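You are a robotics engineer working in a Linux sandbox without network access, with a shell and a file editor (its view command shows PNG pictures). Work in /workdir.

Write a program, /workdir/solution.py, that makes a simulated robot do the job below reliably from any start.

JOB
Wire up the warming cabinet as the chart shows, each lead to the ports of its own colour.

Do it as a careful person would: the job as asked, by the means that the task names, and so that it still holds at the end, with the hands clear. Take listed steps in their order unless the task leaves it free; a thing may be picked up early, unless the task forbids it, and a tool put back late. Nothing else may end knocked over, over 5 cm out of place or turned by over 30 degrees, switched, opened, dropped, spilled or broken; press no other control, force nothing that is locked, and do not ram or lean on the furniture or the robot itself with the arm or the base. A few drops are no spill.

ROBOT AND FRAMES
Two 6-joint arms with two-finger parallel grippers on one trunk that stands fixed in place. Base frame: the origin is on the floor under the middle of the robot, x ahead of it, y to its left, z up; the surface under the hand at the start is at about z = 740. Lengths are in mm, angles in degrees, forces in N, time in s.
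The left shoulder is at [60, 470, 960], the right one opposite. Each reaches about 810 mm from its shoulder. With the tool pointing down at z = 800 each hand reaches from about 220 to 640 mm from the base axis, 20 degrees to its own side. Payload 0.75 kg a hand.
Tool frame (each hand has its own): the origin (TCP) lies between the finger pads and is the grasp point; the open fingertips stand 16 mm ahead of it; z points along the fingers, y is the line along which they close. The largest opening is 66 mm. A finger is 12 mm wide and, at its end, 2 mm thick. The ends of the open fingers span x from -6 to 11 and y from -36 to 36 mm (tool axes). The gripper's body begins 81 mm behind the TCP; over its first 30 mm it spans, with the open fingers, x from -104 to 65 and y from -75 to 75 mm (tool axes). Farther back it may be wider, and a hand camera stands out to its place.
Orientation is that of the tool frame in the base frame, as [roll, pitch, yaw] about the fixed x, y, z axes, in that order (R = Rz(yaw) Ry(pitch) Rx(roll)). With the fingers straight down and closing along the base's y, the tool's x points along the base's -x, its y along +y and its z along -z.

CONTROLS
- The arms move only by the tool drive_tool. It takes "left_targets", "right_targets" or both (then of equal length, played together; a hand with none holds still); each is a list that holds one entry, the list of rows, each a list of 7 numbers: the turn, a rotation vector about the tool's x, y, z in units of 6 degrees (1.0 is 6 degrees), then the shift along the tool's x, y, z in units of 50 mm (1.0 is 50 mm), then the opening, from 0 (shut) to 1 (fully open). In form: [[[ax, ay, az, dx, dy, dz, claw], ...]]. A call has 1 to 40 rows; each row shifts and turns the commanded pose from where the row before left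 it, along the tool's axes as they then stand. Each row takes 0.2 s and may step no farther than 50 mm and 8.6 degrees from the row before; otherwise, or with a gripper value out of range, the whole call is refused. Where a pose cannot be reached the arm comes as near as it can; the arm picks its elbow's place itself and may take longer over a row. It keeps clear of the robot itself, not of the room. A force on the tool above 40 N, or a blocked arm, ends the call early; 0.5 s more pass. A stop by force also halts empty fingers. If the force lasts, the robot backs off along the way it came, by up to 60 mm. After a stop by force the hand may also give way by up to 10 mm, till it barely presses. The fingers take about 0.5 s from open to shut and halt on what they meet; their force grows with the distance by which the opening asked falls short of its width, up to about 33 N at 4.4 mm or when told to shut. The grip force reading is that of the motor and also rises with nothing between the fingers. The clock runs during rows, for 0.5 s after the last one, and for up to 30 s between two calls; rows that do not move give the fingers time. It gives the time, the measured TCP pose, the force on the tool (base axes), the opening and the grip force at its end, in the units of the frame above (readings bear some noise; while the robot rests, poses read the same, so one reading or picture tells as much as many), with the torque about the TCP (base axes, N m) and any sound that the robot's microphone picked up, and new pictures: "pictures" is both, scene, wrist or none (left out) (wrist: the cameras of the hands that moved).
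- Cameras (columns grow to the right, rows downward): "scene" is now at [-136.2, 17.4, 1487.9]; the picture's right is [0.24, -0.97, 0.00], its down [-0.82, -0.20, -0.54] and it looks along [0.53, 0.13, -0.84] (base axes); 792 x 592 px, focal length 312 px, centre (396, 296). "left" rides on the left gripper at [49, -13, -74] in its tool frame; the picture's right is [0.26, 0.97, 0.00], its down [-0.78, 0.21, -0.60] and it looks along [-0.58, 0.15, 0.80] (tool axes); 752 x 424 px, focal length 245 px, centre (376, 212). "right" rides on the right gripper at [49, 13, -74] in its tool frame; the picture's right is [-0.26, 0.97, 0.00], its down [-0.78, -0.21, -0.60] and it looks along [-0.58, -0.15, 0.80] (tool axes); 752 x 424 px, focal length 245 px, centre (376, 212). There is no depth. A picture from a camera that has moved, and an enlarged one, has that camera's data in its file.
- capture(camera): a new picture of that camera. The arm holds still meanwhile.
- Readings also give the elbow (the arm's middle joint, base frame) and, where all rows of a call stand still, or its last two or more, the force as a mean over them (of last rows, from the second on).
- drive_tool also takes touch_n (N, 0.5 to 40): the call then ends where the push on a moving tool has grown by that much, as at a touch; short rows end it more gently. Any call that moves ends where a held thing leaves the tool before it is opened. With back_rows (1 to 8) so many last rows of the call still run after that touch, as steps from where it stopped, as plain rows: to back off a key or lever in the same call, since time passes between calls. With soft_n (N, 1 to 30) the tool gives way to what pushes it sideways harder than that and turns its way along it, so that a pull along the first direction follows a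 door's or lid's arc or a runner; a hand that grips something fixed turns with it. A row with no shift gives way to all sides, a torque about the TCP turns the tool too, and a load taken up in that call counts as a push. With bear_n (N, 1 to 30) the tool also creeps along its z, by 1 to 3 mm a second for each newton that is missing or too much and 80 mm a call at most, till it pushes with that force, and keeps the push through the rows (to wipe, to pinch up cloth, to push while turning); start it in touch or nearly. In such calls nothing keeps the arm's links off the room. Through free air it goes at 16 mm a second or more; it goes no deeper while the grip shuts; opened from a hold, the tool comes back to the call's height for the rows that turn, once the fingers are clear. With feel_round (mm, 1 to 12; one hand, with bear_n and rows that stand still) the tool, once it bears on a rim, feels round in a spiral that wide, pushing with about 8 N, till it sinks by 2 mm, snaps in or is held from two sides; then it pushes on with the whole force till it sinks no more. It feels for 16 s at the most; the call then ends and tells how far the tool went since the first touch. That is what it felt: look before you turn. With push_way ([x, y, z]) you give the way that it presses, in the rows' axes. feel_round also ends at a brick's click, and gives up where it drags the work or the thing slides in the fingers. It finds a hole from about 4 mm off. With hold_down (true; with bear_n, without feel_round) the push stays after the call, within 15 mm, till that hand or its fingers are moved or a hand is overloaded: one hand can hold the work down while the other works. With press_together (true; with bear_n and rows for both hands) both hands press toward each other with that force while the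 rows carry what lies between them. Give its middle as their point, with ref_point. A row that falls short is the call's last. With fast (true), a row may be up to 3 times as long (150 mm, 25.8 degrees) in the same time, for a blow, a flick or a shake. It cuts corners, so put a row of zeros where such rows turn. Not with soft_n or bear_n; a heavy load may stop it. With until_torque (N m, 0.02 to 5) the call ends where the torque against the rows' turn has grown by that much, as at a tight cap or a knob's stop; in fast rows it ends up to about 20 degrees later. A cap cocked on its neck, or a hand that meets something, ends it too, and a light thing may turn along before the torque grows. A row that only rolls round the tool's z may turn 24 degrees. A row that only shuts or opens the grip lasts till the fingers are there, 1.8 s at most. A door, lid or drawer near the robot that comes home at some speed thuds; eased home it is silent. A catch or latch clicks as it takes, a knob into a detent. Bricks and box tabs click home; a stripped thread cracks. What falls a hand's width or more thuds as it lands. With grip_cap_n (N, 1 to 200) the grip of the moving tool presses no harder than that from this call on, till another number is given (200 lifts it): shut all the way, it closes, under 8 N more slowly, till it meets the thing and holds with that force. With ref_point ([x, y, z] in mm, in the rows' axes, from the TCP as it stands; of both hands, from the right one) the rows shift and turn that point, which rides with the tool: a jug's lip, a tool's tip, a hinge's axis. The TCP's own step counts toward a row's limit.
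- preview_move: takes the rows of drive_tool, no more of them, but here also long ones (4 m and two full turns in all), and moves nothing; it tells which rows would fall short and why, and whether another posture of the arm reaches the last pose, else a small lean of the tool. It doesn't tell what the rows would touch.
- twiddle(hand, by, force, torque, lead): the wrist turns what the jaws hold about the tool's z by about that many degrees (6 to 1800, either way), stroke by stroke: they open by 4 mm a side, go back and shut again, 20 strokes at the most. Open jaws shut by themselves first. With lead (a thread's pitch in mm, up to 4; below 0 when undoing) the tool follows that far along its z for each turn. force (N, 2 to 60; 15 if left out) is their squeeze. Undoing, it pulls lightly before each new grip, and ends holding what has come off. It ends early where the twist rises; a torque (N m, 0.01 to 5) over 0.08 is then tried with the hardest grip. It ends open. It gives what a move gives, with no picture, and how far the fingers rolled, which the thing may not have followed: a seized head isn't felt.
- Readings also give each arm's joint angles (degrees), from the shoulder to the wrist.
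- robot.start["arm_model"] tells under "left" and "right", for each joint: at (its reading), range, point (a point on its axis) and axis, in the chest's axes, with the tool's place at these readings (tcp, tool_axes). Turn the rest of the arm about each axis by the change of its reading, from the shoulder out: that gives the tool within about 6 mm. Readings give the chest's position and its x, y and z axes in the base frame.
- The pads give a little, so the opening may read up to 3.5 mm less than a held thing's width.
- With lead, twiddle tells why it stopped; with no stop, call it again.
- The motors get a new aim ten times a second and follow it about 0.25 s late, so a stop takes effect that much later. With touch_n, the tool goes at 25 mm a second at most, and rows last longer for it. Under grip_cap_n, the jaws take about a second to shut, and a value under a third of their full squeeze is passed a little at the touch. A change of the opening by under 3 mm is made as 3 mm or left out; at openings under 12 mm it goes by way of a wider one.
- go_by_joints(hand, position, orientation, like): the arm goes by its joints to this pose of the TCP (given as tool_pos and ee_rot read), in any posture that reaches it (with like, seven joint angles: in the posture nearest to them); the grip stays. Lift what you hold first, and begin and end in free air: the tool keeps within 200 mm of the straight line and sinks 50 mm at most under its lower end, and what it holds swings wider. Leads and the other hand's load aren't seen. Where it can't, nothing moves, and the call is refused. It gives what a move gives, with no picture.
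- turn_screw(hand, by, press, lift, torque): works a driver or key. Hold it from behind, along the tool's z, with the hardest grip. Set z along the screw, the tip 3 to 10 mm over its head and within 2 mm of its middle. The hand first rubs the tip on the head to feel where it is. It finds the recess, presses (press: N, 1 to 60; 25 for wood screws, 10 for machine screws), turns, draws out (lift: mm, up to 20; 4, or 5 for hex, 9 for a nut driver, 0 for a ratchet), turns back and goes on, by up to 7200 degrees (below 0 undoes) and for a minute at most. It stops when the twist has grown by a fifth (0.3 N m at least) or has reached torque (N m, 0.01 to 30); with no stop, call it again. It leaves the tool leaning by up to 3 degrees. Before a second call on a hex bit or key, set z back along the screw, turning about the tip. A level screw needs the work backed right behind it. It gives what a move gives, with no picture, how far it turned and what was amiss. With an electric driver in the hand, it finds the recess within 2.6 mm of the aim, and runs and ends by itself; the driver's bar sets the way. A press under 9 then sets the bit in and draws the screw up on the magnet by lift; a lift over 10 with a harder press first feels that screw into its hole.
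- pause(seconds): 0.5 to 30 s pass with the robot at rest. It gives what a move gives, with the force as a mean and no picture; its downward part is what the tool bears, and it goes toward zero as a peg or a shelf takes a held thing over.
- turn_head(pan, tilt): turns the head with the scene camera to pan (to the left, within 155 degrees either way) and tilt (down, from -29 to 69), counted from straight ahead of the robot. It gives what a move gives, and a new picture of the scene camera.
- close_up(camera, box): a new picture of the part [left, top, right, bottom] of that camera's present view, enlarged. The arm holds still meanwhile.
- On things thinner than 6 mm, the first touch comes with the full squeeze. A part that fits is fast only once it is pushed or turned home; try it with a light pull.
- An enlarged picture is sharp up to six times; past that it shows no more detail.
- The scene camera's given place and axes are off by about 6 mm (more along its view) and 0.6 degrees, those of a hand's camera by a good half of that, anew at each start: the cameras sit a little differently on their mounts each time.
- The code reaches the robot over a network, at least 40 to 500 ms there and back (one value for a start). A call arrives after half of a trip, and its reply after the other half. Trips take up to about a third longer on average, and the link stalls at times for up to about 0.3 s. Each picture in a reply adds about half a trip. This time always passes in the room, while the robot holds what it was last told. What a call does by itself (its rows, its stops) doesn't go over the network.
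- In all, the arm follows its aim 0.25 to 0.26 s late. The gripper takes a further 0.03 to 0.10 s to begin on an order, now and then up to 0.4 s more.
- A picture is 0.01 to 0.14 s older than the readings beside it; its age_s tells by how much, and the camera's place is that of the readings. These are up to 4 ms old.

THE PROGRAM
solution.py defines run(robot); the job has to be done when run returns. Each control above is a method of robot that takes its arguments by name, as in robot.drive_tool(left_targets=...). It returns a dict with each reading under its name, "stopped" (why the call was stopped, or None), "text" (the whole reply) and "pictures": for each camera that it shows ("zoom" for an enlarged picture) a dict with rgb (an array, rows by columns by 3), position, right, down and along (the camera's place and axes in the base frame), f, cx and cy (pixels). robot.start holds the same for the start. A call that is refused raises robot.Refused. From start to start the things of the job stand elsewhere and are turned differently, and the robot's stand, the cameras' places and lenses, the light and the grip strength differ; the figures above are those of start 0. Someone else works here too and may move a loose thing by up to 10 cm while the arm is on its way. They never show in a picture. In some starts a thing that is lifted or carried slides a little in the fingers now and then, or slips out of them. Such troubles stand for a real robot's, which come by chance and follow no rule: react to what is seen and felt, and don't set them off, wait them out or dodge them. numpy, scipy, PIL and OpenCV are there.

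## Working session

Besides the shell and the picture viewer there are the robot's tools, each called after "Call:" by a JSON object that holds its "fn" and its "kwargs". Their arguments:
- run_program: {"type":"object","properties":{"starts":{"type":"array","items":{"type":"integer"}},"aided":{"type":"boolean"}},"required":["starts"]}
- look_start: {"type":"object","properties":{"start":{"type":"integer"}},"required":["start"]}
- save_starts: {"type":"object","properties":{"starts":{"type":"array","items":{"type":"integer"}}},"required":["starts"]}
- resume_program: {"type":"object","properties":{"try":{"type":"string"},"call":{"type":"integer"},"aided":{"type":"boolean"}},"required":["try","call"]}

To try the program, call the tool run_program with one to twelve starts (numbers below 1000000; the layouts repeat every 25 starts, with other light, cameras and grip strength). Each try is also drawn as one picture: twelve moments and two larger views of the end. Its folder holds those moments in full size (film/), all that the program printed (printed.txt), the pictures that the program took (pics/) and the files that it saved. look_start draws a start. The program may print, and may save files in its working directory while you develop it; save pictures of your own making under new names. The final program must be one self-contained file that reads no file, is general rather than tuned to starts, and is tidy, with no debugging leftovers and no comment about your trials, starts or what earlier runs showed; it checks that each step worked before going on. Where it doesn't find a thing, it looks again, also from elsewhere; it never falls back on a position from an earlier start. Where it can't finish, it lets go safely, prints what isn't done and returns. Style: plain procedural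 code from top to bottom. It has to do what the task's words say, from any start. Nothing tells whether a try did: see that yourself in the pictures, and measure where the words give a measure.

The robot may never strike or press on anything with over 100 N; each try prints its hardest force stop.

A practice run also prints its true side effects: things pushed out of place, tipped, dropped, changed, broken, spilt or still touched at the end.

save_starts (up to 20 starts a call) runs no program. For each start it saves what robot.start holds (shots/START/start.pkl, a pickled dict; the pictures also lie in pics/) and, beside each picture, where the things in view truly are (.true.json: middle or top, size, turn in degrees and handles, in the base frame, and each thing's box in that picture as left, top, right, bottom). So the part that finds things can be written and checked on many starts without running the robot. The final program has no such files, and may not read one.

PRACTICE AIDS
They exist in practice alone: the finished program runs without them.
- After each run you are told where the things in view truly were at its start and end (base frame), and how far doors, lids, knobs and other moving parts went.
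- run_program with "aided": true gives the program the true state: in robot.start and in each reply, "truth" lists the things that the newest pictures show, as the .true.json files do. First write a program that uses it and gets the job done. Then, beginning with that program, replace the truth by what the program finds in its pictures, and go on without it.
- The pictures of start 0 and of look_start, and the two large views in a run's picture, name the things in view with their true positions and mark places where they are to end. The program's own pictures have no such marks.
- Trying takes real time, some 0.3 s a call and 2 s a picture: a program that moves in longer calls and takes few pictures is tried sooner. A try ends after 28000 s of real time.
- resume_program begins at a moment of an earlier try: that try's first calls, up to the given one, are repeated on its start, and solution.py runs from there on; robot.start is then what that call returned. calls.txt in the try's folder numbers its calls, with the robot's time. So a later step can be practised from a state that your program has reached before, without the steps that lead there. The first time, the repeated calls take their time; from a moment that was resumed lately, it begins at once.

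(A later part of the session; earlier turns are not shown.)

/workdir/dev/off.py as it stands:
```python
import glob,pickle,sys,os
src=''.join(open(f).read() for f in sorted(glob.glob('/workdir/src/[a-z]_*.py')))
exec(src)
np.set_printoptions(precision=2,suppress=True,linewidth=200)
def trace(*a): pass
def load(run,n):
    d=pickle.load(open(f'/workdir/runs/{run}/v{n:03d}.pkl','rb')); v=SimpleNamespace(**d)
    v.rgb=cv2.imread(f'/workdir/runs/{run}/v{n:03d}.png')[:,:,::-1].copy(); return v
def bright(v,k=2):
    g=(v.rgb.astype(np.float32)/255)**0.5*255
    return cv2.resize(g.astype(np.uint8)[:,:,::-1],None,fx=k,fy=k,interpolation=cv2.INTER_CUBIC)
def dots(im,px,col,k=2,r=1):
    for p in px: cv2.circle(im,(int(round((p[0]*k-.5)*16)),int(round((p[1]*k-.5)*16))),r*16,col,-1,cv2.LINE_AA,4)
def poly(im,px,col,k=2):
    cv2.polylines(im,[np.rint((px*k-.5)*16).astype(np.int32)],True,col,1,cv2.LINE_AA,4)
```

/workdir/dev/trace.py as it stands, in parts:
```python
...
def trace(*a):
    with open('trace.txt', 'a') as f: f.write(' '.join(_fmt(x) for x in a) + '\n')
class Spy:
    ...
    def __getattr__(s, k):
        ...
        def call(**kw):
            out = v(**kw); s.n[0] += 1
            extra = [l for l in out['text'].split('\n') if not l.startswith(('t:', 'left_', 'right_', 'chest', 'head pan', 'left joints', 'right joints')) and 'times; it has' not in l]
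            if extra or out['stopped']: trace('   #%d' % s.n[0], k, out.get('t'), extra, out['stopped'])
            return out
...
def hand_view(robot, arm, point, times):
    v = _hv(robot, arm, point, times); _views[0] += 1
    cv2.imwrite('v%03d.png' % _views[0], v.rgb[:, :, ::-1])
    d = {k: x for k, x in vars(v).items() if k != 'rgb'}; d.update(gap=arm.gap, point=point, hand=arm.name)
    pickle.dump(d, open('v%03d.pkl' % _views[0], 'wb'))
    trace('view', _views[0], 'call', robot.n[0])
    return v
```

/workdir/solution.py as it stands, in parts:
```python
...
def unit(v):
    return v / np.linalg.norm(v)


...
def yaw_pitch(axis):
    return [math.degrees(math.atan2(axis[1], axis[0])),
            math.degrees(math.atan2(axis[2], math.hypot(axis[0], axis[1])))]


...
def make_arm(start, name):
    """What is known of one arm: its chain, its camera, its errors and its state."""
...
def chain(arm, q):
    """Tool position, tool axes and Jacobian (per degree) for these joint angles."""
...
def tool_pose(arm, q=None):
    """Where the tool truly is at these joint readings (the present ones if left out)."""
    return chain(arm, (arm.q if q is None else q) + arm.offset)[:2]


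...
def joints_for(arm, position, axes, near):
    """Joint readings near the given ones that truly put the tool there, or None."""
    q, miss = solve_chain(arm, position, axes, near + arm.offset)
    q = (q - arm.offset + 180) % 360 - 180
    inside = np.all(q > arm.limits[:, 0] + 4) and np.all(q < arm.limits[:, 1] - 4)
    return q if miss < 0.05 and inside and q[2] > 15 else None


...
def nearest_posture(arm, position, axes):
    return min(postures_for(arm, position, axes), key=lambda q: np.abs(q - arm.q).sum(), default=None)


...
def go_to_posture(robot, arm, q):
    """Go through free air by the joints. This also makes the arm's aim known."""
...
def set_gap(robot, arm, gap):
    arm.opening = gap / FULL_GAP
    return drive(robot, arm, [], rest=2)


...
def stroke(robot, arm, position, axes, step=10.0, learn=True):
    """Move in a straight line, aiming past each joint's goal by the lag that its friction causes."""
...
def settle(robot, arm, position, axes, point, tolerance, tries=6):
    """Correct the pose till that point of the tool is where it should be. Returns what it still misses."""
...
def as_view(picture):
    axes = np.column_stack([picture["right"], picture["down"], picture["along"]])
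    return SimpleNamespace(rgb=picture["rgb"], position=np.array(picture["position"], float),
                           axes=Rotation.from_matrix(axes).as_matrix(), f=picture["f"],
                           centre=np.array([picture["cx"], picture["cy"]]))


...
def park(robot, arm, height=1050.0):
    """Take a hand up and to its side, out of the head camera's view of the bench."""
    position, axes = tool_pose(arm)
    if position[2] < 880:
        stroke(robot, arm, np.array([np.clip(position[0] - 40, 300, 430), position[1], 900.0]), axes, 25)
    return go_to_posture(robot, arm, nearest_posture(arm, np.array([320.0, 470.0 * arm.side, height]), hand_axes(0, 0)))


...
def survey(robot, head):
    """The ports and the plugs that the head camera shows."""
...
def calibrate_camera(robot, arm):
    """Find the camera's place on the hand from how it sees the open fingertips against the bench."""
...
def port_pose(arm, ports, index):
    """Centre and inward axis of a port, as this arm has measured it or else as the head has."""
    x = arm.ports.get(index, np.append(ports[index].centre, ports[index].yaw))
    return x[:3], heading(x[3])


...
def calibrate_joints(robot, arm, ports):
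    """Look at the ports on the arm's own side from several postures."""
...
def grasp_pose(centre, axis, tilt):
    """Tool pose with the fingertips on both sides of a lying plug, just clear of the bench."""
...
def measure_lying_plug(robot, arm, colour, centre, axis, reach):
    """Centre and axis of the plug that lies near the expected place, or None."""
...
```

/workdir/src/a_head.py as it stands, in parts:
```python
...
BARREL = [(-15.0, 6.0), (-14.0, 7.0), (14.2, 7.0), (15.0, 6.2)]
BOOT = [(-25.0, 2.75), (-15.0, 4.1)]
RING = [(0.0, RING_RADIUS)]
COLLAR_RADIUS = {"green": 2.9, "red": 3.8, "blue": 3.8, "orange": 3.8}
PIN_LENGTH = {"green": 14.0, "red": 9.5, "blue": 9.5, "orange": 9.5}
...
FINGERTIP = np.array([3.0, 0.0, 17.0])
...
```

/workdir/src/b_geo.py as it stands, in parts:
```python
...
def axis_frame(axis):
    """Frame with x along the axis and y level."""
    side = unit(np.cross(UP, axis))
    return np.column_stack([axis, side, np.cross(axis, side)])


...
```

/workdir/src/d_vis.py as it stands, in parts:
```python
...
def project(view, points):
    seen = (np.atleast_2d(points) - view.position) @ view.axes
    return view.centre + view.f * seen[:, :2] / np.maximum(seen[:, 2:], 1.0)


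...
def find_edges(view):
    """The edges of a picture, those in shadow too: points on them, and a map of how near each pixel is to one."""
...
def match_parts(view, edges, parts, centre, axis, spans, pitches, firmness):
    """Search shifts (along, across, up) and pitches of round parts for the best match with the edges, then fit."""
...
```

```bash
cd /workdir && cat > /tmp/g.py <<'E'
exec(open('/workdir/dev/off.py').read())
ims=[]
for n,col,pc in ((29,'orange',[501.5,165.4,779.5]),(40,'blue',[501.5,115.4,779.5]),(18,'green',[501.5,65.4,779.5]),(13,'green',[501.5,65.4,779.5]),(27,'orange',[501.5,165.4,779.5]),(24,'orange',[501.5,165.4,779.5])):
    v=load('011_start0',n); e=find_edges(v)
    r,ra,rg=match_parts(v,e,[RING],np.array(pc),np.array([1.,0,0]),[np.arange(-3,3.1,1),np.arange(-3,3.1,.4),np.arange(-3,3.1,.4)],[0],[.02,.02,.02,.3,.3])
    print(n,r,ra,rg)
    F=axis_frame(ra)
    U,V=np.meshgrid(np.arange(-6,6,.025),np.arange(-6,6,.025))
    P=r-U[...,None]*F[:,1]-V[...,None]*F[:,2]
    p=project(v,P.reshape(-1,3)).reshape(*U.shape,2).astype(np.float32)-.5
    im=cv2.remap(bright(v,1),p[...,0],p[...,1],cv2.INTER_CUBIC)
    for k in (2,3,4): cv2.circle(im,(240,240),k*40,(0,255,255),1)
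    ims.append(im)
cv2.imwrite('/tmp/m.png',np.vstack([np.hstack(ims[:3]),np.hstack(ims[3:])]))
E
python /tmp/g.py
```

```text
29 [501.53 165.09 779.1 ] [ 1.    0.01 -0.01] 154.5859436592181
40 [500.94 114.8  779.67] [ 1.    0.01 -0.01] 145.85306416526277
18 [500.99  64.5  780.86] [ 1.    0.01 -0.  ] 121.71093502097385
13 [500.29  65.17 780.06] [ 1.   -0.05  0.02] 45.89025615951975
27 [502.82 162.37 776.27] [ 1.   -0.03 -0.  ] 32.46879719238868
24 [496.42 164.4  780.97] [ 1.   -0.05  0.04] 62.05319251180297
```

View /tmp/m.png

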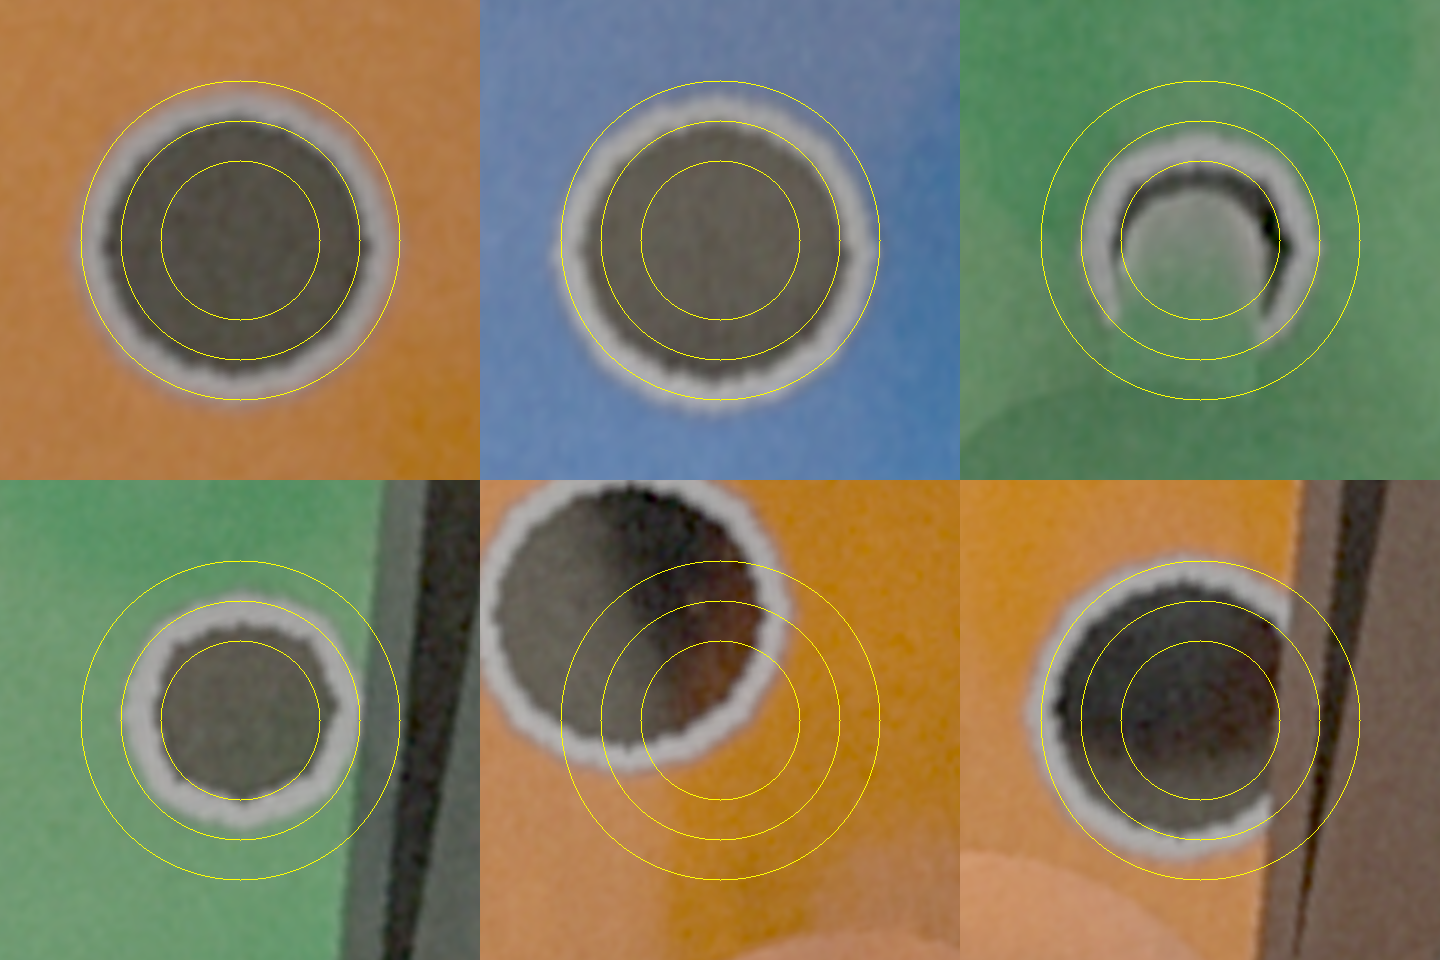

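```bash
cd /workdir && python - <<'E'
s=open('src/a_head.py').read()
s=s.replace('''COLLAR_RADIUS = {"green": 2.9, "red": 3.8, "blue": 3.8, "orange": 3.8}''','''HOLE_RADIUS = {"green": 2.15, "red": 3.2, "blue": 3.2, "orange": 3.2}
COLLAR_WIDTH = 0.72''')
open('src/a_head.py','w').write(s)
s=open('dev/trace.py').read()
s=s.replace("and 'times; it has' not in l]","and 'times; it has' not in l and not l.startswith('stops so far')]")
s+='''_drive = drive
_log = []
def drive(robot, arm, aims, rest=1, **options):
    q0, a0 = arm.q, arm.aim
    ok = _drive(robot, arm, aims, rest, **options)
    _log.append(dict(n=robot.n[0], hand=arm.name, q0=q0, a0=a0, q=arm.q, aim=arm.aim, F=arm.force, T=np.array(arm.reply[arm.name + '_wrist_torque']), J=chain(arm, arm.q)[2], rows=len(aims), opt=options, gap=arm.gap))
    pickle.dump(_log, open('drives.pkl', 'wb'))
    return ok
'''
open('dev/trace.py','w').write(s)
E
cat > dev/t7.py <<'E'
def setup(robot, names=("left", "right")):
    arms = [make_arm(robot.start, name) for name in ("left", "right")]
    for arm in arms:
        if arm.name in names: calibrate_camera(robot, arm)
        park(robot, arm)
    head = as_view(robot.turn_head(pan=0, tilt=52)["pictures"]["scene"])
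    ports, plugs, masks = survey(robot, head)
    ports.sort(key=lambda p: -p.centre[1])
    for arm in arms:
        if arm.name in names: calibrate_joints(robot, arm, ports); park(robot, arm)
    return arms, ports, plugs
def run(robot):
    robot = Spy(robot)
    arms, ports, plugs = setup(robot, ("left",))
    arm = arms[0]
    for colour, index, tilt in (("green", 4, 30), ("blue", 3, 30), ("orange", 2, 30)):
        plug = max((p for p in plugs if p.colour == colour), key=lambda p: p.centre[1])
        p, R = grasp_pose(plug.centre, plug.axis, tilt)
        go_to_posture(robot, arm, nearest_posture(arm, p + [0, 0, 120], R))
        set_gap(robot, arm, 66)
        stroke(robot, arm, p + [0, 0, 45], R, 20)
        c, a = measure_lying_plug(robot, arm, colour, plug.centre, plug.axis, 25)
        p, R = grasp_pose(c, a, tilt)
        p = p + 5 * a
        set_gap(robot, arm, 26)
        trace('pre', settle(robot, arm, p + [0, 0, 18], R, FINGERTIP, 1.5), arm.q)
        trace('at', settle(robot, arm, p, R, FINGERTIP, 0.8), arm.force)
        set_gap(robot, arm, 0)
        trace('gap', arm.gap, arm.reply['left_finger_force'])
        pp, RR = tool_pose(arm); ct, at = RR.T @ (c - pp), RR.T @ a
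        stroke(robot, arm, p + [0, 0, 40], R)
        pc, pa = port_pose(arm, ports, index)
        def look(ring=False):
            pp, RR = tool_pose(arm)
            v = hand_view(robot, arm, pp + RR @ (ct + 14 * at), 3.0)
            e = find_edges(v)
            c2, a2, ag = match_parts(v, e, [BARREL, BOOT], v.tool + v.tool_axes @ ct * [1, 1, 1] - v.tool_axes[:, 1] * ct[1], v.tool_axes @ unit(at * [1, 0, 1]),
                                     [np.arange(-8, 8.1, 1), [-.3, 0, .3], np.arange(-4, 4.1, .4)], np.arange(-16, 16.1, 2), [.02] * 5)
            r = pc
            if ring:
                h = HOLE_RADIUS[colour]
                r, ra, rg = match_parts(v, e, [RING, [(0, h)], [(0, h + COLLAR_WIDTH)]], pc, pa, [np.arange(-6, 6.1, 1), np.arange(-6, 6.1, .3), np.arange(-6, 6.1, .3)], [0], [.02, .02, .02, 3, 3])
                trace('ring', r, rg)
            trace('tip rel', c2 + a2 * (15 + PIN_LENGTH[colour]) - r, yaw_pitch(a2))
            c2, a2 = v.tool_axes.T @ (c2 - v.tool), v.tool_axes.T @ a2
            trace('inhand', c2, yaw_pitch(-a2), ag)
            return c2, a2, r
        ct, at, _ = look()
        def goal(gap):
            side = unit(np.cross(at, np.cross([0, 1, 0], at)))
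            R = axis_frame(pa) @ np.column_stack([at, side, np.cross(at, side)]).T
            return pc - (gap + 15 + PIN_LENGTH[colour]) * pa - R @ ct, R
        def tiprel():
            pp, RR = tool_pose(arm)
            return pp + RR @ (ct + at * (15 + PIN_LENGTH[colour])) - pc, np.array(yaw_pitch(RR @ at))
        stroke(robot, arm, *goal(45), 15)
        stroke(robot, arm, *goal(16), 5)
        ct, at, pc = look(True)
        if colour == 'green':
            for step in (1.0, 3.0, 0.3):
                stroke(robot, arm, *goal(45), 15)
                for gap in range(39, 2, -4):
                    stroke(robot, arm, *goal(gap), step)
                    trace('step', step, gap, *tiprel(), 'lag', arm.aim - arm.q)
            stroke(robot, arm, *goal(25), 15)
            stroke(robot, arm, *goal(16), 3)
            ct, at, pc = look(True)
        for gap in (11, 6, 2):
            stroke(robot, arm, *goal(gap), 1.0)
            trace('app', gap, *tiprel(), 'lag', arm.aim - arm.q)
        look(True)
        trace('call', robot.n[0])
        if colour == 'green':
            ok = drive(robot, arm, [], rest=10, bear_n=20, feel_round=3, push_way=at.tolist())
        else:
            for gap in (-1, -4, -7, -10, -13, -16, -19, -22, -25, -28):
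                q0 = joints_for(arm, *goal(gap + 3), arm.q); q1 = joints_for(arm, *goal(gap), arm.q)
                ok = drive(robot, arm, [arm.aim + (q1 - q0) * s for s in (.33, .67, 1)])
                trace(gap, *tiprel(), 'F', arm.force, arm.gap, 'lag', None if arm.aim is None else arm.aim - arm.q)
                if not ok or 'click' in arm.reply['text'] or arm.gap < 12.3: break
        trace('after', *tiprel(), arm.force, arm.gap)
        look()
        arm.aim = None
        set_gap(robot, arm, 26)
        pp, RR = tool_pose(arm)
        stroke(robot, arm, pp + [-25, 0, 45], RR)
        set_gap(robot, arm, 66)
        hand_view(robot, arm, pc, 3)
        go_to_posture(robot, arm, nearest_posture(arm, pp + [-50, 0, 100], RR))
E
cat src/[a-g]_*.py dev/trace.py dev/t7.py > solution.py
```

```text
(no output)
```

Call:
{"fn": "run_program", "kwargs": {"starts": [0], "aided": true}}

```text
start 0: the program ran to its end; ended at 270 s after 168 calls; force stops 2, the hardest at 40 N; side effects: none; picture: runs/012_start0/film.png
truly, at the start (base frame, mm): red lead middle [343.0, 389.0, 743.0]; red plug middle [434.0, 474.0, 747.0], turned -87.0 degrees; red plug middle [442.0, 314.0, 747.0], turned -87.0 degrees; orange lead middle [257.0, 52.0, 742.0]; orange plug middle [414.0, 233.0, 747.0], turned -105.0 degrees; orange plug middle [306.0, -183.0, 747.0], turned -105.0 degrees; blue lead middle [288.0, -25.0, 743.0]; blue plug middle [374.0, 134.0, 747.0], turned -88.0 degrees; blue plug middle [388.0, -186.0, 747.0], turned -88.0 degrees; green lead middle [390.0, -30.0, 749.0]; green plug middle [432.0, 64.0, 747.0], turned -87.0 degrees
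truly, at the end (base frame, mm): red lead middle [343.0, 389.0, 743.0]; red plug middle [434.0, 474.0, 747.0], turned -87.0 degrees; red plug middle [442.0, 314.0, 747.0], turned -87.0 degrees; orange lead middle [272.0, 23.0, 746.0]; orange plug middle [480.0, 165.0, 779.0], turned -89.0 degrees; orange plug middle [307.0, -181.0, 748.0], turned -104.0 degrees; blue lead middle [342.0, -24.0, 750.0]; blue plug middle [480.0, 115.0, 780.0], turned -90.0 degrees; blue plug middle [388.0, -186.0, 747.0], turned -88.0 degrees; green lead middle [407.0, -21.0, 760.0]; green plug middle [478.0, 65.0, 779.0], turned -91.0 degrees; wiring chart middle [730.0, 330.0, 873.0], turned -85.0 degrees
```

```bash
cd /workdir && tail -n +29 runs/012_start0/trace.txt | cut -c1-330
```

```text
view 8 call 33
lying [437.26  63.58 746.45] [ 3.57 -3.2 ] 65.89
pre [ 0.61 -0.79  0.46] [ 55.28  45.67  80.39 -36.03  46.98  84.74]
at [ 0.22  0.83 -1.36] [ 0.9 -6.6  9.8]
gap 12.60 32.80
view 9 call 46
tip rel [-33.79   3.44  -4.79] [ 3.36 -1.12]
inhand [6.97 0.19 9.91] [  0.95 -30.76] 156.89
view 10 call 49
ring [500.17  65.03 780.28] 119.04
tip rel [-20.01   7.56  -7.72] [ 0.02 -0.41]
inhand [6.97 0.16 9.88] [  0.78 -30.71] 158.04
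step 1.00 39 [-39.99   1.36  -1.18] [-0.05  0.06] lag [-0.2  -0.22 -1.09  0.41  0.56 -0.59]
step 1.00 35 [-35.36  -0.23  -0.58] [-0.03  0.1 ] lag [-0.28 -0.34 -0.93  0.54  0.46 -0.69]
step 1.00 31 [-30.64  -0.83  -1.35] [-0.06  0.05] lag [-0.32 -0.68 -0.54  0.56  0.28 -0.58]
step 1.00 27 [-26.62   0.91  -0.46] [ 0.16 -0.3 ] lag [-0.15 -0.73 -0.52  0.04 -0.14 -0.18]
step 1.00 23 [-21.27  -0.86   1.08] [-0.39  0.22] lag [-0.09 -0.59 -0.39 -0.26  0.08  0.07]
step 1.00 19 [-20.39   0.09   0.32] [0.02 0.12] lag [-0.32 -0.47 -0.67  0.5   0.21 -0.42]
step 1.00 15 [-15.38   0.46   0.38] [ 0.19 -0.13] lag [-0.24 -0.38 -0.68  0.21  0.15 -0.34]
step 1.00 11 [-11.52   0.01  -0.77] [ 0.1 -0.1] lag [-0.26 -0.46 -0.7   0.17  0.3  -0.44]
step 1.00 7 [-6.54  1.24 -0.49] [ 0.18 -0.25] lag [-0.13 -0.55 -0.47 -0.15 -0.07 -0.04]
step 1.00 3 [-3.9   0.58 -0.29] [ 0.13 -0.13] lag [-0.22 -0.49 -0.59 -0.22 -0.31 -0.17]
step 3.00 39 [-39.43   0.79   0.98] [ 0.21 -0.11] lag [-0.15 -0.23 -0.82 -0.24  0.09 -0.25]
step 3.00 35 [-35.67   0.28   0.02] [0.02 0.1 ] lag [-0.25 -0.21 -0.99  0.07  0.15 -0.55]
step 3.00 31 [-31.27   1.75  -0.34] [-0.08  0.13] lag [-0.2  -0.08 -1.39  0.42  0.27 -0.71]
step 3.00 27 [-26.05  -1.79   0.36] [-0.05  0.09] lag [-0.23 -0.34 -0.78  0.22  0.17 -0.52]
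step 3.00 23 [-22.26   0.7   -0.57] [0.06 0.01] lag [-0.13 -0.36 -0.89  0.29  0.2  -0.56]
step 3.00 19 [-19.42  -0.5    0.05] [-0.03  0.13] lag [-0.24 -0.29 -1.04  0.5   0.36 -0.86]
step 3.00 15 [-15.27  -0.81   0.43] [-0.01 -0.02] lag [-0.31 -0.38 -0.74  0.33  0.04 -0.64]
step 3.00 11 [-10.3   -1.38  -0.42] [-0.04 -0.08] lag [-0.24 -0.59 -0.41  0.08 -0.26 -0.41]
step 3.00 7 [-6.57  1.6   0.12] [-0.07 -0.25] lag [-0.05 -0.38 -0.65 -0.32  0.08  0.08]
step 3.00 3 [-3.93  1.04  0.01] [-0.12 -0.14] lag [-0.08 -0.18 -1.03 -0.36  0.24  0.37]
step 0.30 39 [-39.59   1.33  -0.64] [ 0.15 -0.13] lag [ 0.01 -0.03 -1.43  0.14  0.63 -0.39]
step 0.30 35 [-35.05  -1.3   -0.17] [ 0.03 -0.17] lag [-0.02 -0.23 -0.97 -0.24  0.46 -0.06]
step 0.30 31 [-31.38  -0.72  -0.41] [0.08 0.13] lag [-0.14 -0.29 -1.03 -0.2   0.5  -0.54]
step 0.30 27 [-25.92   0.08   0.03] [-0.05  0.09] lag [-0.06 -0.42 -0.75 -0.05  0.27 -0.23]
step 0.30 23 [-23.33  -0.27   0.33] [-0.15  0.19] lag [-0.13 -0.23 -1.14  0.28  0.12 -0.59]
step 0.30 19 [-18.17   0.59   0.86] [-0.13  0.14] lag [-0.04 -0.16 -1.15  0.35  0.39 -0.41]
step 0.30 15 [-15.84  -1.06  -0.39] [-0.17  0.16] lag [-0.23 -0.24 -1.2   0.6   0.51 -0.71]
step 0.30 11 [-10.68  -1.42   0.56] [-0.19  0.11] lag [-0.27 -0.37 -0.82  0.55  0.27 -0.42]
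step 0.30 7 [-6.39  0.77 -0.73] [-0.03 -0.16] lag [-0.1  -0.39 -0.89  0.32  0.36 -0.16]
step 0.30 3 [-1.8  -0.29  0.17] [-0.11 -0.12] lag [ 0.02 -0.44 -0.66  0.04  0.39  0.23]
view 11 call 85
ring [500.03  64.63 780.5 ] 132.01
tip rel [-15.07   0.8    0.7 ] [0.58 1.4 ]
inhand [ 7.51  0.11 10.83] [  0.19 -29.17] 154.01
app 11 [-10.61   0.54  -0.52] [0.41 0.26] lag [-0.03 -0.48 -0.57  0.33  0.09 -0.34]
app 6 [-6.25 -0.6  -0.33] [ 0.06 -0.16] lag [ 0.   -0.5  -0.44 -0.13 -0.06  0.04]
app 2 [-1.98 -0.85 -0.42] [ 0.02 -0.04] lag [-0.01 -0.59 -0.34 -0.26  0.26 -0.01]
view 12 call 89
ring [505.8   65.39 778.23] 73.44
tip rel [-7.8  -1.37  1.42] [ 0.03 -0.04]
inhand [ 7.51  0.1  10.84] [  0.24 -29.15] 152.81
call 89
   #90 drive_tool 157.10 ['the left tool went since the first touch: [5.2, 0.0, -0.2]', 'stopped in row 10 (left hand): it sank and bears again, or is held from two sides; the commanded pose is now the measured one'] stopped in row 10 (left hand): it sank and bears again, or is held from two sides; the commanded pose is now the 
after [10.24 -0.67 -1.03] [-0.46 -1.33] [-4.1  5.8  1.2] 11.90
view 13 call 91
tip rel [10.23 -0.13 -0.31] [0.17 0.22]
inhand [ 7.66  0.04 10.71] [ -0.56 -27.7 ] 142.07
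view 14 call 95
view 15 call 100
lying [380.97 133.2  746.76] [ 3.31 -3.38] 65.78
pre [-0.19  0.84  0.11] [ 56.44  33.35 105.98 -47.72  37.51 100.27]
at [ 0.23 -0.27 -0.74] [-6.4 11.7  7.5]
gap 12.60 32.80
view 16 call 109
tip rel [-95.25  17.43  10.85] [ 3.11 -0.41]
inhand [ 6.44  0.15 10.37] [  0.34 -30.9 ] 161.69
view 17 call 112
ring [500.94 114.89 779.93] 158.30
tip rel [-16.34   2.46  -2.49] [ 0.51 -0.13]
inhand [ 6.47  0.15 10.31] [  0.28 -30.89] 162.37
app 11 [-12.31  -0.98  -1.32] [ 0.51 -0.05] lag [-0.23 -0.48 -0.5  -0.12 -0.38  0.05]
app 6 [-5.34  0.35 -0.84] [ 0.68 -0.1 ] lag [-0.06 -0.57 -0.38 -0.31 -0.34  0.12]
app 2 [-2.89  0.1   0.31] [0.67 0.2 ] lag [-0.24 -0.41 -0.69  0.23  0.16 -0.69]
view 18 call 116
ring [506.12 115.35 778.06] 72.48
tip rel [-8.03 -0.11  1.72] [0.7  0.23]
inhand [ 6.46  0.12 10.31] [  0.34 -30.83] 152.67
call 116
-1 [ 0.11 -0.2  -0.1 ] [0.54 0.04] F [-8.8  8.8  2.6] 12.60 lag [-0.23 -0.51 -0.51 -0.09  0.05 -0.22]
-4 [ 1.38 -0.25  0.16] [ 0.51 -0.12] F [-12.2  10.3   3.6] 12.60 lag [-0.36 -0.35 -0.68 -0.29 -0.11 -0.1 ]
-7 [ 2.84 -0.48  0.15] [ 0.62 -0.2 ] F [-13.3  10.8   4.4] 12.60 lag [-0.51 -0.26 -0.83 -0.32 -0.22 -0.32]
-10 [ 4.3  -0.49 -0.03] [ 0.82 -0.19] F [-16.9  13.1   6.9] 12.60 lag [-0.69 -0.17 -1.05 -0.12 -0.3  -0.85]
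-13 [ 5.86 -0.59 -0.06] [ 0.69 -0.36] F [-19.3  13.2   7.5] 12.60 lag [-0.78 -0.05 -1.21 -0.31 -0.37 -0.62]
   #122 drive_tool 204.00 ['heard: snap'] None
-16 [ 8.86 -0.54 -0.12] [ 0.75 -0.33] F [-19.8  12.8   8. ] 12.60 lag [-0.81 -0.1  -1.15 -0.23 -0.51 -0.71]
-19 [ 9.44 -0.78 -0.32] [ 0.87 -0.6 ] F [-25.9  17.6  11.2] 12.60 lag [-1.03 -0.01 -1.23 -0.5  -0.9  -0.7 ]
   #124 drive_tool 207.40 ['stopped in row 4 (left hand): the force on the tool passed its limit at 40 N (the readings are from after the stop); the commanded pose is now the measured one'] stopped in row 4 (left hand): the force on the tool passed its limit at 40 N (the readings are from after the stop); the commanded pose is n
-22 [ 9.3  -0.47 -0.33] [ 0.84 -0.87] F [-3.7  3.8  4.5] 12.60 lag None
after [ 9.3  -0.47 -0.33] [ 0.84 -0.87] [-3.7  3.8  4.5] 12.60
view 19 call 125
tip rel [ 9.18 -0.39 -0.12] [ 1.03 -0.44]
inhand [ 6.56  0.1  10.13] [  0.05 -30.51] 167.95
view 20 call 129
view 21 call 134
lying [421.06 232.07 746.27] [-13.63  -3.06] 65.92
pre [-1.1  -0.25 -0.89] [ 38.16  25.58 122.43 -71.34  15.6   94.24]
at [ 0.07  0.85 -0.37] [-2.1 -1.   7.5]
gap 12.60 32.40
view 22 call 147
tip rel [-55.49  61.82   7.38] [-14.    -0.18]
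inhand [ 5.8   0.14 10.59] [  0.7 -30.5] 165.51
view 23 call 150
ring [501.   164.86 779.44] 164.01
tip rel [-16.82   0.88  -2.33] [0.8  0.05]
inhand [ 5.81  0.15 10.65] [  0.58 -30.64] 163.21
app 11 [-10.45   1.13  -2.01] [ 0.83 -0.35] lag [-0.06 -0.46 -0.63 -0.08 -0.02 -0.22]
app 6 [-5.84 -0.76  0.53] [ 0.24 -0.01] lag [-0.12 -0.33 -0.64 -0.26  0.06  0.08]
app 2 [-1.8  -1.26 -0.24] [ 0.7  -0.07] lag [-0.21 -0.53 -0.3  -0.2  -0.16 -0.01]
view 24 call 154
ring [507.54 165.67 777.16] 73.65
tip rel [-8.16 -2.27  1.95] [0.72 0.02]
inhand [ 5.83  0.1  10.55] [  0.58 -30.56] 162.91
call 154
-1 [ 1.12 -0.38  0.11] [ 0.86 -0.05] F [-8.9  9.7  3.9] 12.60 lag [-0.2  -0.46 -0.37 -0.1  -0.32 -0.18]
-4 [ 2.59 -0.41 -0.1 ] [ 0.97 -0.12] F [-12.2   9.8   4.6] 12.60 lag [-0.35 -0.37 -0.56 -0.08 -0.39 -0.45]
-7 [ 4.18 -0.31 -0.02] [ 1.08 -0.29] F [-14.9  11.8   6.4] 12.60 lag [-0.44 -0.25 -0.7  -0.32 -0.52 -0.43]
-10 [ 6.68 -0.72  0.02] [ 1.24 -0.26] F [-18.4  12.3   7.6] 12.60 lag [-0.59 -0.29 -0.6  -0.23 -0.79 -0.71]
   #159 drive_tool 257.60 ['heard: snap'] None
-13 [ 9.56 -0.56 -0.03] [ 1.1  -0.24] F [-18.   12.1   8.2] 12.60 lag [-0.6  -0.28 -0.67 -0.1  -0.77 -0.67]
-16 [ 9.62 -0.61 -0.24] [ 0.97 -0.59] F [-23.6  14.   12.6] 12.60 lag [-0.76 -0.03 -1.03 -0.56 -0.87 -0.29]
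-19 [ 9.73 -0.74 -0.39] [ 0.83 -0.77] F [-26.6  17.3  13.8] 12.60 lag [-0.92  0.28 -1.6  -0.62 -0.66 -0.39]
   #162 drive_tool 262.10 ['stopped in row 3 (left hand): the force on the tool passed its limit at 40 N (the readings are from after the stop); the commanded pose is now the measured one'] stopped in row 3 (left hand): the force on the tool passed its limit at 40 N (the readings are from after the stop); the commanded pose is n
-22 [10.2  -0.48 -1.27] [ 0.99 -0.95] F [-1.7 -0.6  5. ] 12.60 lag None
after [10.2  -0.48 -1.27] [ 0.99 -0.95] [-1.7 -0.6  5. ] 12.60
view 25 call 163
tip rel [ 9.3  -0.29 -0.34] [1.58 1.05]
inhand [6.42 0.11 9.65] [ -0.07 -28.63] 172.17
view 26 call 167
```

```bash
cd /workdir && cat > /tmp/k.py <<'E'
import pickle,numpy as np
np.set_printoptions(precision=2,suppress=True,linewidth=220)
L=pickle.load(open('runs/012_start0/drives.pkl','rb'))
for d in L:
    if d['aim'] is None or not(48<d['n']<72 or 112<d['n']<124 or 150<d['n']<162): continue
    J=d['J']; tau=np.degrees(J[:3].T@d['F'])/1000+J[3:].T@d['T']
    print(d['n'],d['rows'],'dq',d['q']-d['q0'],'daim',d['aim']-d['a0'],'lag',d['aim']-d['q'],'tau',tau)
E
python /tmp/k.py
```

```text
50 2 dq [ 2.74 -2.32  3.23 -1.3  -0.42  4.18] daim [ 3.09 -4.58  4.2  -1.82 -0.63  4.81] lag [ 0.21 -2.82  0.33 -0.42  0.07  0.43] tau [ 1.17  1.08 -2.88 -0.11 -2.51  0.04]
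51 5 dq [-0.47  0.15 -0.13 -0.03  0.   -0.46] daim [-0.88  2.75 -1.54  0.8   0.5  -1.48] lag [-0.2  -0.22 -1.09  0.41  0.56 -0.59] tau [-0.77  0.51  3.23  0.38  1.84 -0.04]
52 6 dq [-0.33  0.56 -1.25  0.42  0.39 -0.88] daim [-0.41  0.43 -1.1   0.55  0.28 -0.98] lag [-0.28 -0.34 -0.93  0.54  0.46 -0.69] tau [-0.98  0.58  3.47  0.36  2.03 -0.04]
53 5 dq [-0.41  0.63 -1.12  0.43  0.26 -0.96] daim [-0.45  0.3  -0.73  0.45  0.08 -0.85] lag [-0.32 -0.68 -0.54  0.56  0.28 -0.58] tau [-0.5   0.46  2.32  0.25  1.31 -0.04]
54 4 dq [-0.6   0.05 -0.49  0.87  0.08 -1.07] daim [-0.43  0.   -0.47  0.35 -0.35 -0.67] lag [-0.15 -0.73 -0.52  0.04 -0.14 -0.18] tau [-0.84  0.5   2.31  0.16  1.63 -0.02]
55 4 dq [-0.32  0.35 -0.79 -0.34 -0.23 -0.65] daim [-0.27  0.49 -0.66 -0.64  0.   -0.41] lag [-0.09 -0.59 -0.39 -0.26  0.08  0.07] tau [-0.48 -0.97  0.14 -0.05  0.68  0.03]
56 3 dq [-0.08  0.25 -0.37  0.14  0.42  0.04] daim [-0.3   0.37 -0.65  0.89  0.55 -0.44] lag [-0.32 -0.47 -0.67  0.5   0.21 -0.42] tau [-0.99  0.8   3.72  0.39  2.19 -0.04]
57 6 dq [-0.59  0.39 -0.93  0.81  0.06 -1.05] daim [-0.51  0.47 -0.95  0.52  0.   -0.97] lag [-0.24 -0.38 -0.68  0.21  0.15 -0.34] tau [-1.11  0.31  3.58  0.34  2.34 -0.  ]
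58 5 dq [-0.33  0.55 -0.84  0.2   0.03 -0.63] daim [-0.35  0.48 -0.86  0.17  0.18 -0.73] lag [-0.26 -0.46 -0.7   0.17  0.3  -0.44] tau [-0.88  0.79  3.59  0.38  2.11 -0.03]
59 5 dq [-0.51  0.47 -1.08  0.57  0.55 -1.18] daim [-0.38  0.38 -0.85  0.25  0.18 -0.78] lag [-0.13 -0.55 -0.47 -0.15 -0.07 -0.04] tau [-0.73  0.62  3.5   0.4   2.15 -0.02]
60 4 dq [-0.18  0.29 -0.56  0.07  0.02 -0.32] daim [-0.27  0.34 -0.68  0.   -0.22 -0.45] lag [-0.22 -0.49 -0.59 -0.22 -0.31 -0.17] tau [-1.22  0.48  3.53  0.4   2.48  0.03]
61 3 dq [ 3.98 -4.02  8.01 -3.09 -1.39  7.48] daim [ 4.31 -6.2   8.76 -3.27 -1.35  7.88] lag [ 0.12 -2.67  0.16 -0.4  -0.27  0.22] tau [ 0.95  0.42 -3.63 -0.4  -2.43  0.03]
62 3 dq [-0.71  0.32 -0.86  0.5   0.04 -1.11] daim [-0.97  2.76 -1.84  0.66  0.4  -1.58] lag [-0.15 -0.23 -0.82 -0.24  0.09 -0.25] tau [-0.85  0.17  3.15  0.32  2.24 -0.02]
63 2 dq [-0.26  0.53 -0.72 -0.17  0.06 -0.44] daim [-0.35  0.54 -0.89  0.14  0.12 -0.75] lag [-0.25 -0.21 -0.99  0.07  0.15 -0.55] tau [-0.86  0.35  3.48  0.58  2.28  0.1 ]
64 2 dq [-0.49  0.3  -0.5   0.12  0.02 -0.77] daim [-0.44  0.43 -0.9   0.46  0.15 -0.92] lag [-0.2  -0.08 -1.39  0.42  0.27 -0.71] tau [-0.77 -0.02  2.88  0.4   2.15  0.07]
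65 2 dq [-0.34  0.74 -1.68  0.78  0.31 -1.07] daim [-0.37  0.48 -1.08  0.58  0.2  -0.88] lag [-0.23 -0.34 -0.78  0.22  0.17 -0.52] tau [-1.01  1.01  3.98  0.45  2.29 -0.03]
66 2 dq [-0.49  0.25 -0.32  0.17  0.04 -0.58] daim [-0.39  0.23 -0.43  0.25  0.07 -0.62] lag [-0.13 -0.36 -0.89  0.29  0.2  -0.56] tau [-0.67  0.81  3.67  0.46  2.32 -0.03]
67 2 dq [-0.2   0.26 -0.6   0.13 -0.03 -0.4 ] daim [-0.31  0.33 -0.75  0.34  0.13 -0.7 ] lag [-0.24 -0.29 -1.04  0.5   0.36 -0.86] tau [-0.93  0.84  3.8   0.37  2.27 -0.07]
68 2 dq [-0.36  0.5  -1.18  0.64  0.56 -1.13] daim [-0.43  0.42 -0.88  0.46  0.25 -0.92] lag [-0.31 -0.38 -0.74  0.33  0.04 -0.64] tau [-0.73  0.93  3.84  0.49  2.23 -0.03]
69 2 dq [-0.49  0.56 -0.96  0.48 -0.13 -0.85] daim [-0.43  0.35 -0.62  0.23 -0.44 -0.62] lag [-0.24 -0.59 -0.41  0.08 -0.26 -0.41] tau [-0.76  1.04  3.86  0.47  2.33 -0.  ]
70 2 dq [-0.53  0.04 -0.29  0.39  0.19 -1.02] daim [-0.34  0.24 -0.53  0.    0.54 -0.52] lag [-0.05 -0.38 -0.65 -0.32  0.08  0.08] tau [-1.    0.81  3.83  0.43  2.33 -0.  ]
71 2 dq [-0.19  0.3  -0.53  0.04 -0.02 -0.29] daim [-0.22  0.51 -0.92  0.    0.13  0.  ] lag [-0.08 -0.18 -1.03 -0.36  0.24  0.37] tau [-1.27 -0.22  2.38  0.18  2.05  0.03]
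113 7 dq [-0.22  0.43 -1.12  0.62 -0.05 -0.69] daim [-0.41  0.31 -1.05  0.59 -0.39 -0.91] lag [-0.23 -0.48 -0.5  -0.12 -0.38  0.05] tau [-0.66 -1.05  1.68  0.18  1.58  0.04]
114 7 dq [-0.79  0.42 -1.    0.72 -0.07 -1.21] daim [-0.62  0.33 -0.87  0.53 -0.03 -1.15] lag [-0.06 -0.57 -0.38 -0.31 -0.34  0.12] tau [-0.76  0.09  2.96  0.3   1.95 -0.03]
115 4 dq [-0.11  0.12 -0.36 -0.27  0.07  0.02] daim [-0.3   0.28 -0.67  0.28  0.57 -0.79] lag [-0.24 -0.41 -0.69  0.23  0.16 -0.69] tau [-0.92  0.54  3.39  0.46  1.81  0.03]
117 3 dq [-0.27  0.35 -0.79  0.62  0.21 -1.13] daim [-0.27  0.3  -0.6   0.3   0.09 -0.59] lag [-0.23 -0.51 -0.51 -0.09  0.05 -0.22] tau [-0.51  0.52  3.48  0.45  1.85 -0.03]
118 3 dq [-0.14  0.14 -0.43  0.51  0.25 -0.72] daim [-0.27  0.3  -0.61  0.3   0.1  -0.59] lag [-0.36 -0.35 -0.68 -0.29 -0.11 -0.1 ] tau [ 0.03  0.52  4.35  0.67  2.28 -0.03]
119 3 dq [-0.12  0.21 -0.47  0.33  0.22 -0.37] daim [-0.27  0.3  -0.61  0.3   0.1  -0.59] lag [-0.51 -0.26 -0.83 -0.32 -0.22 -0.32] tau [ 0.17  0.26  4.49  0.74  2.42 -0.02]
120 3 dq [-0.09  0.22 -0.4   0.11  0.2  -0.06] daim [-0.27  0.31 -0.62  0.31  0.11 -0.59] lag [-0.69 -0.17 -1.05 -0.12 -0.3  -0.85] tau [ 0.42 -0.39  5.2   0.89  3.01 -0.01]
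121 3 dq [-0.18  0.19 -0.46  0.5   0.18 -0.82] daim [-0.26  0.31 -0.63  0.31  0.12 -0.59] lag [-0.78 -0.05 -1.21 -0.31 -0.37 -0.62] tau [ 1.19 -0.44  5.6   1.07  3.18 -0.02]
122 3 dq [-0.23  0.36 -0.7   0.23  0.26 -0.5 ] daim [-0.26  0.31 -0.64  0.31  0.12 -0.59] lag [-0.81 -0.1  -1.15 -0.23 -0.51 -0.71] tau [ 1.5  -0.69  5.46  1.11  3.15 -0.03]
123 3 dq [-0.04  0.23 -0.56  0.58  0.51 -0.61] daim [-0.26  0.32 -0.64  0.31  0.13 -0.59] lag [-1.03 -0.01 -1.23 -0.5  -0.9  -0.7 ] tau [ 1.57 -1.15  7.17  1.41  4.36 -0.02]
151 7 dq [-0.8   0.48 -1.3   1.86  0.09 -2.47] daim [-0.53  0.33 -1.13  1.    0.11 -1.77] lag [-0.06 -0.46 -0.63 -0.08 -0.02 -0.22] tau [-0.25  0.15  2.36  0.33  1.38  0.  ]
152 5 dq [-0.26  0.16 -0.8   0.19  0.01 -1.14] daim [-0.32  0.29 -0.81  0.    0.09 -0.84] lag [-0.12 -0.33 -0.64 -0.26  0.06  0.08] tau [-0.79  0.58  3.25  0.33  1.54 -0.06]
153 4 dq [-0.28  0.61 -1.07  0.64  0.37 -0.51] daim [-0.37  0.41 -0.74  0.7   0.15 -0.6 ] lag [-0.21 -0.53 -0.3  -0.2  -0.16 -0.01] tau [-0.51  0.16  3.1   0.36  1.46 -0.04]
155 3 dq [-0.29  0.14 -0.43  0.31  0.19 -0.53] daim [-0.28  0.29 -0.58  0.38  0.07 -0.67] lag [-0.2  -0.46 -0.37 -0.1  -0.32 -0.18] tau [-1.34  0.02  3.63  0.34  1.99  0.01]
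156 3 dq [-0.13  0.2  -0.4   0.36  0.15 -0.4 ] daim [-0.27  0.29 -0.59  0.38  0.08 -0.67] lag [-0.35 -0.37 -0.56 -0.08 -0.39 -0.45] tau [-0.4   0.07  4.35  0.58  2.16 -0.02]
157 3 dq [-0.17  0.17 -0.46  0.62  0.22 -0.69] daim [-0.27  0.29 -0.6   0.38  0.08 -0.67] lag [-0.44 -0.25 -0.7  -0.32 -0.52 -0.43] tau [-0.49 -0.28  5.08  0.68  2.69  0.01]
158 3 dq [-0.12  0.35 -0.7   0.29  0.35 -0.39] daim [-0.27  0.3  -0.6   0.38  0.09 -0.67] lag [-0.59 -0.29 -0.6  -0.23 -0.79 -0.71] tau [ 0.31 -0.4   5.81  0.93  2.97 -0.  ]
159 3 dq [-0.26  0.28 -0.54  0.26  0.07 -0.71] daim [-0.27  0.3  -0.61  0.39  0.09 -0.67] lag [-0.6  -0.28 -0.67 -0.1  -0.77 -0.67] tau [ 0.25 -0.82  5.42  0.89  2.86  0.02]
160 3 dq [-0.1   0.06 -0.26  0.85  0.2  -1.04] daim [-0.26  0.3  -0.61  0.39  0.1  -0.67] lag [-0.76 -0.03 -1.03 -0.56 -0.87 -0.29] tau [ 1.   -1.91  6.44  1.08  3.79 -0.04]
161 3 dq [-0.1  -0.   -0.05  0.46 -0.1  -0.57] daim [-0.26  0.31 -0.62  0.39  0.11 -0.67] lag [-0.92  0.28 -1.6  -0.62 -0.66 -0.39] tau [ 0.56 -1.95  7.58  1.21  4.34 -0.01]
```

```bash
cd /workdir && cat > dev/t8.py <<'E'
_mb = map_bench
def map_bench(robot, head):
    b = _mb(robot, head); cv2.imwrite('map.png', b[:, :, ::-1]); return b
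def run(robot):
    robot = Spy(robot)
    arms = [make_arm(robot.start, name) for name in ("left", "right")]
    for arm in arms: park(robot, arm)
    head = as_view(robot.turn_head(pan=0, tilt=52)["pictures"]["scene"])
    ports, plugs, masks = survey(robot, head)
    pickle.dump((head, ports, plugs), open('survey.pkl', 'wb'))
E
cat src/[a-g]_*.py dev/trace.py dev/t8.py > solution.py
```

```text
(no output)
```

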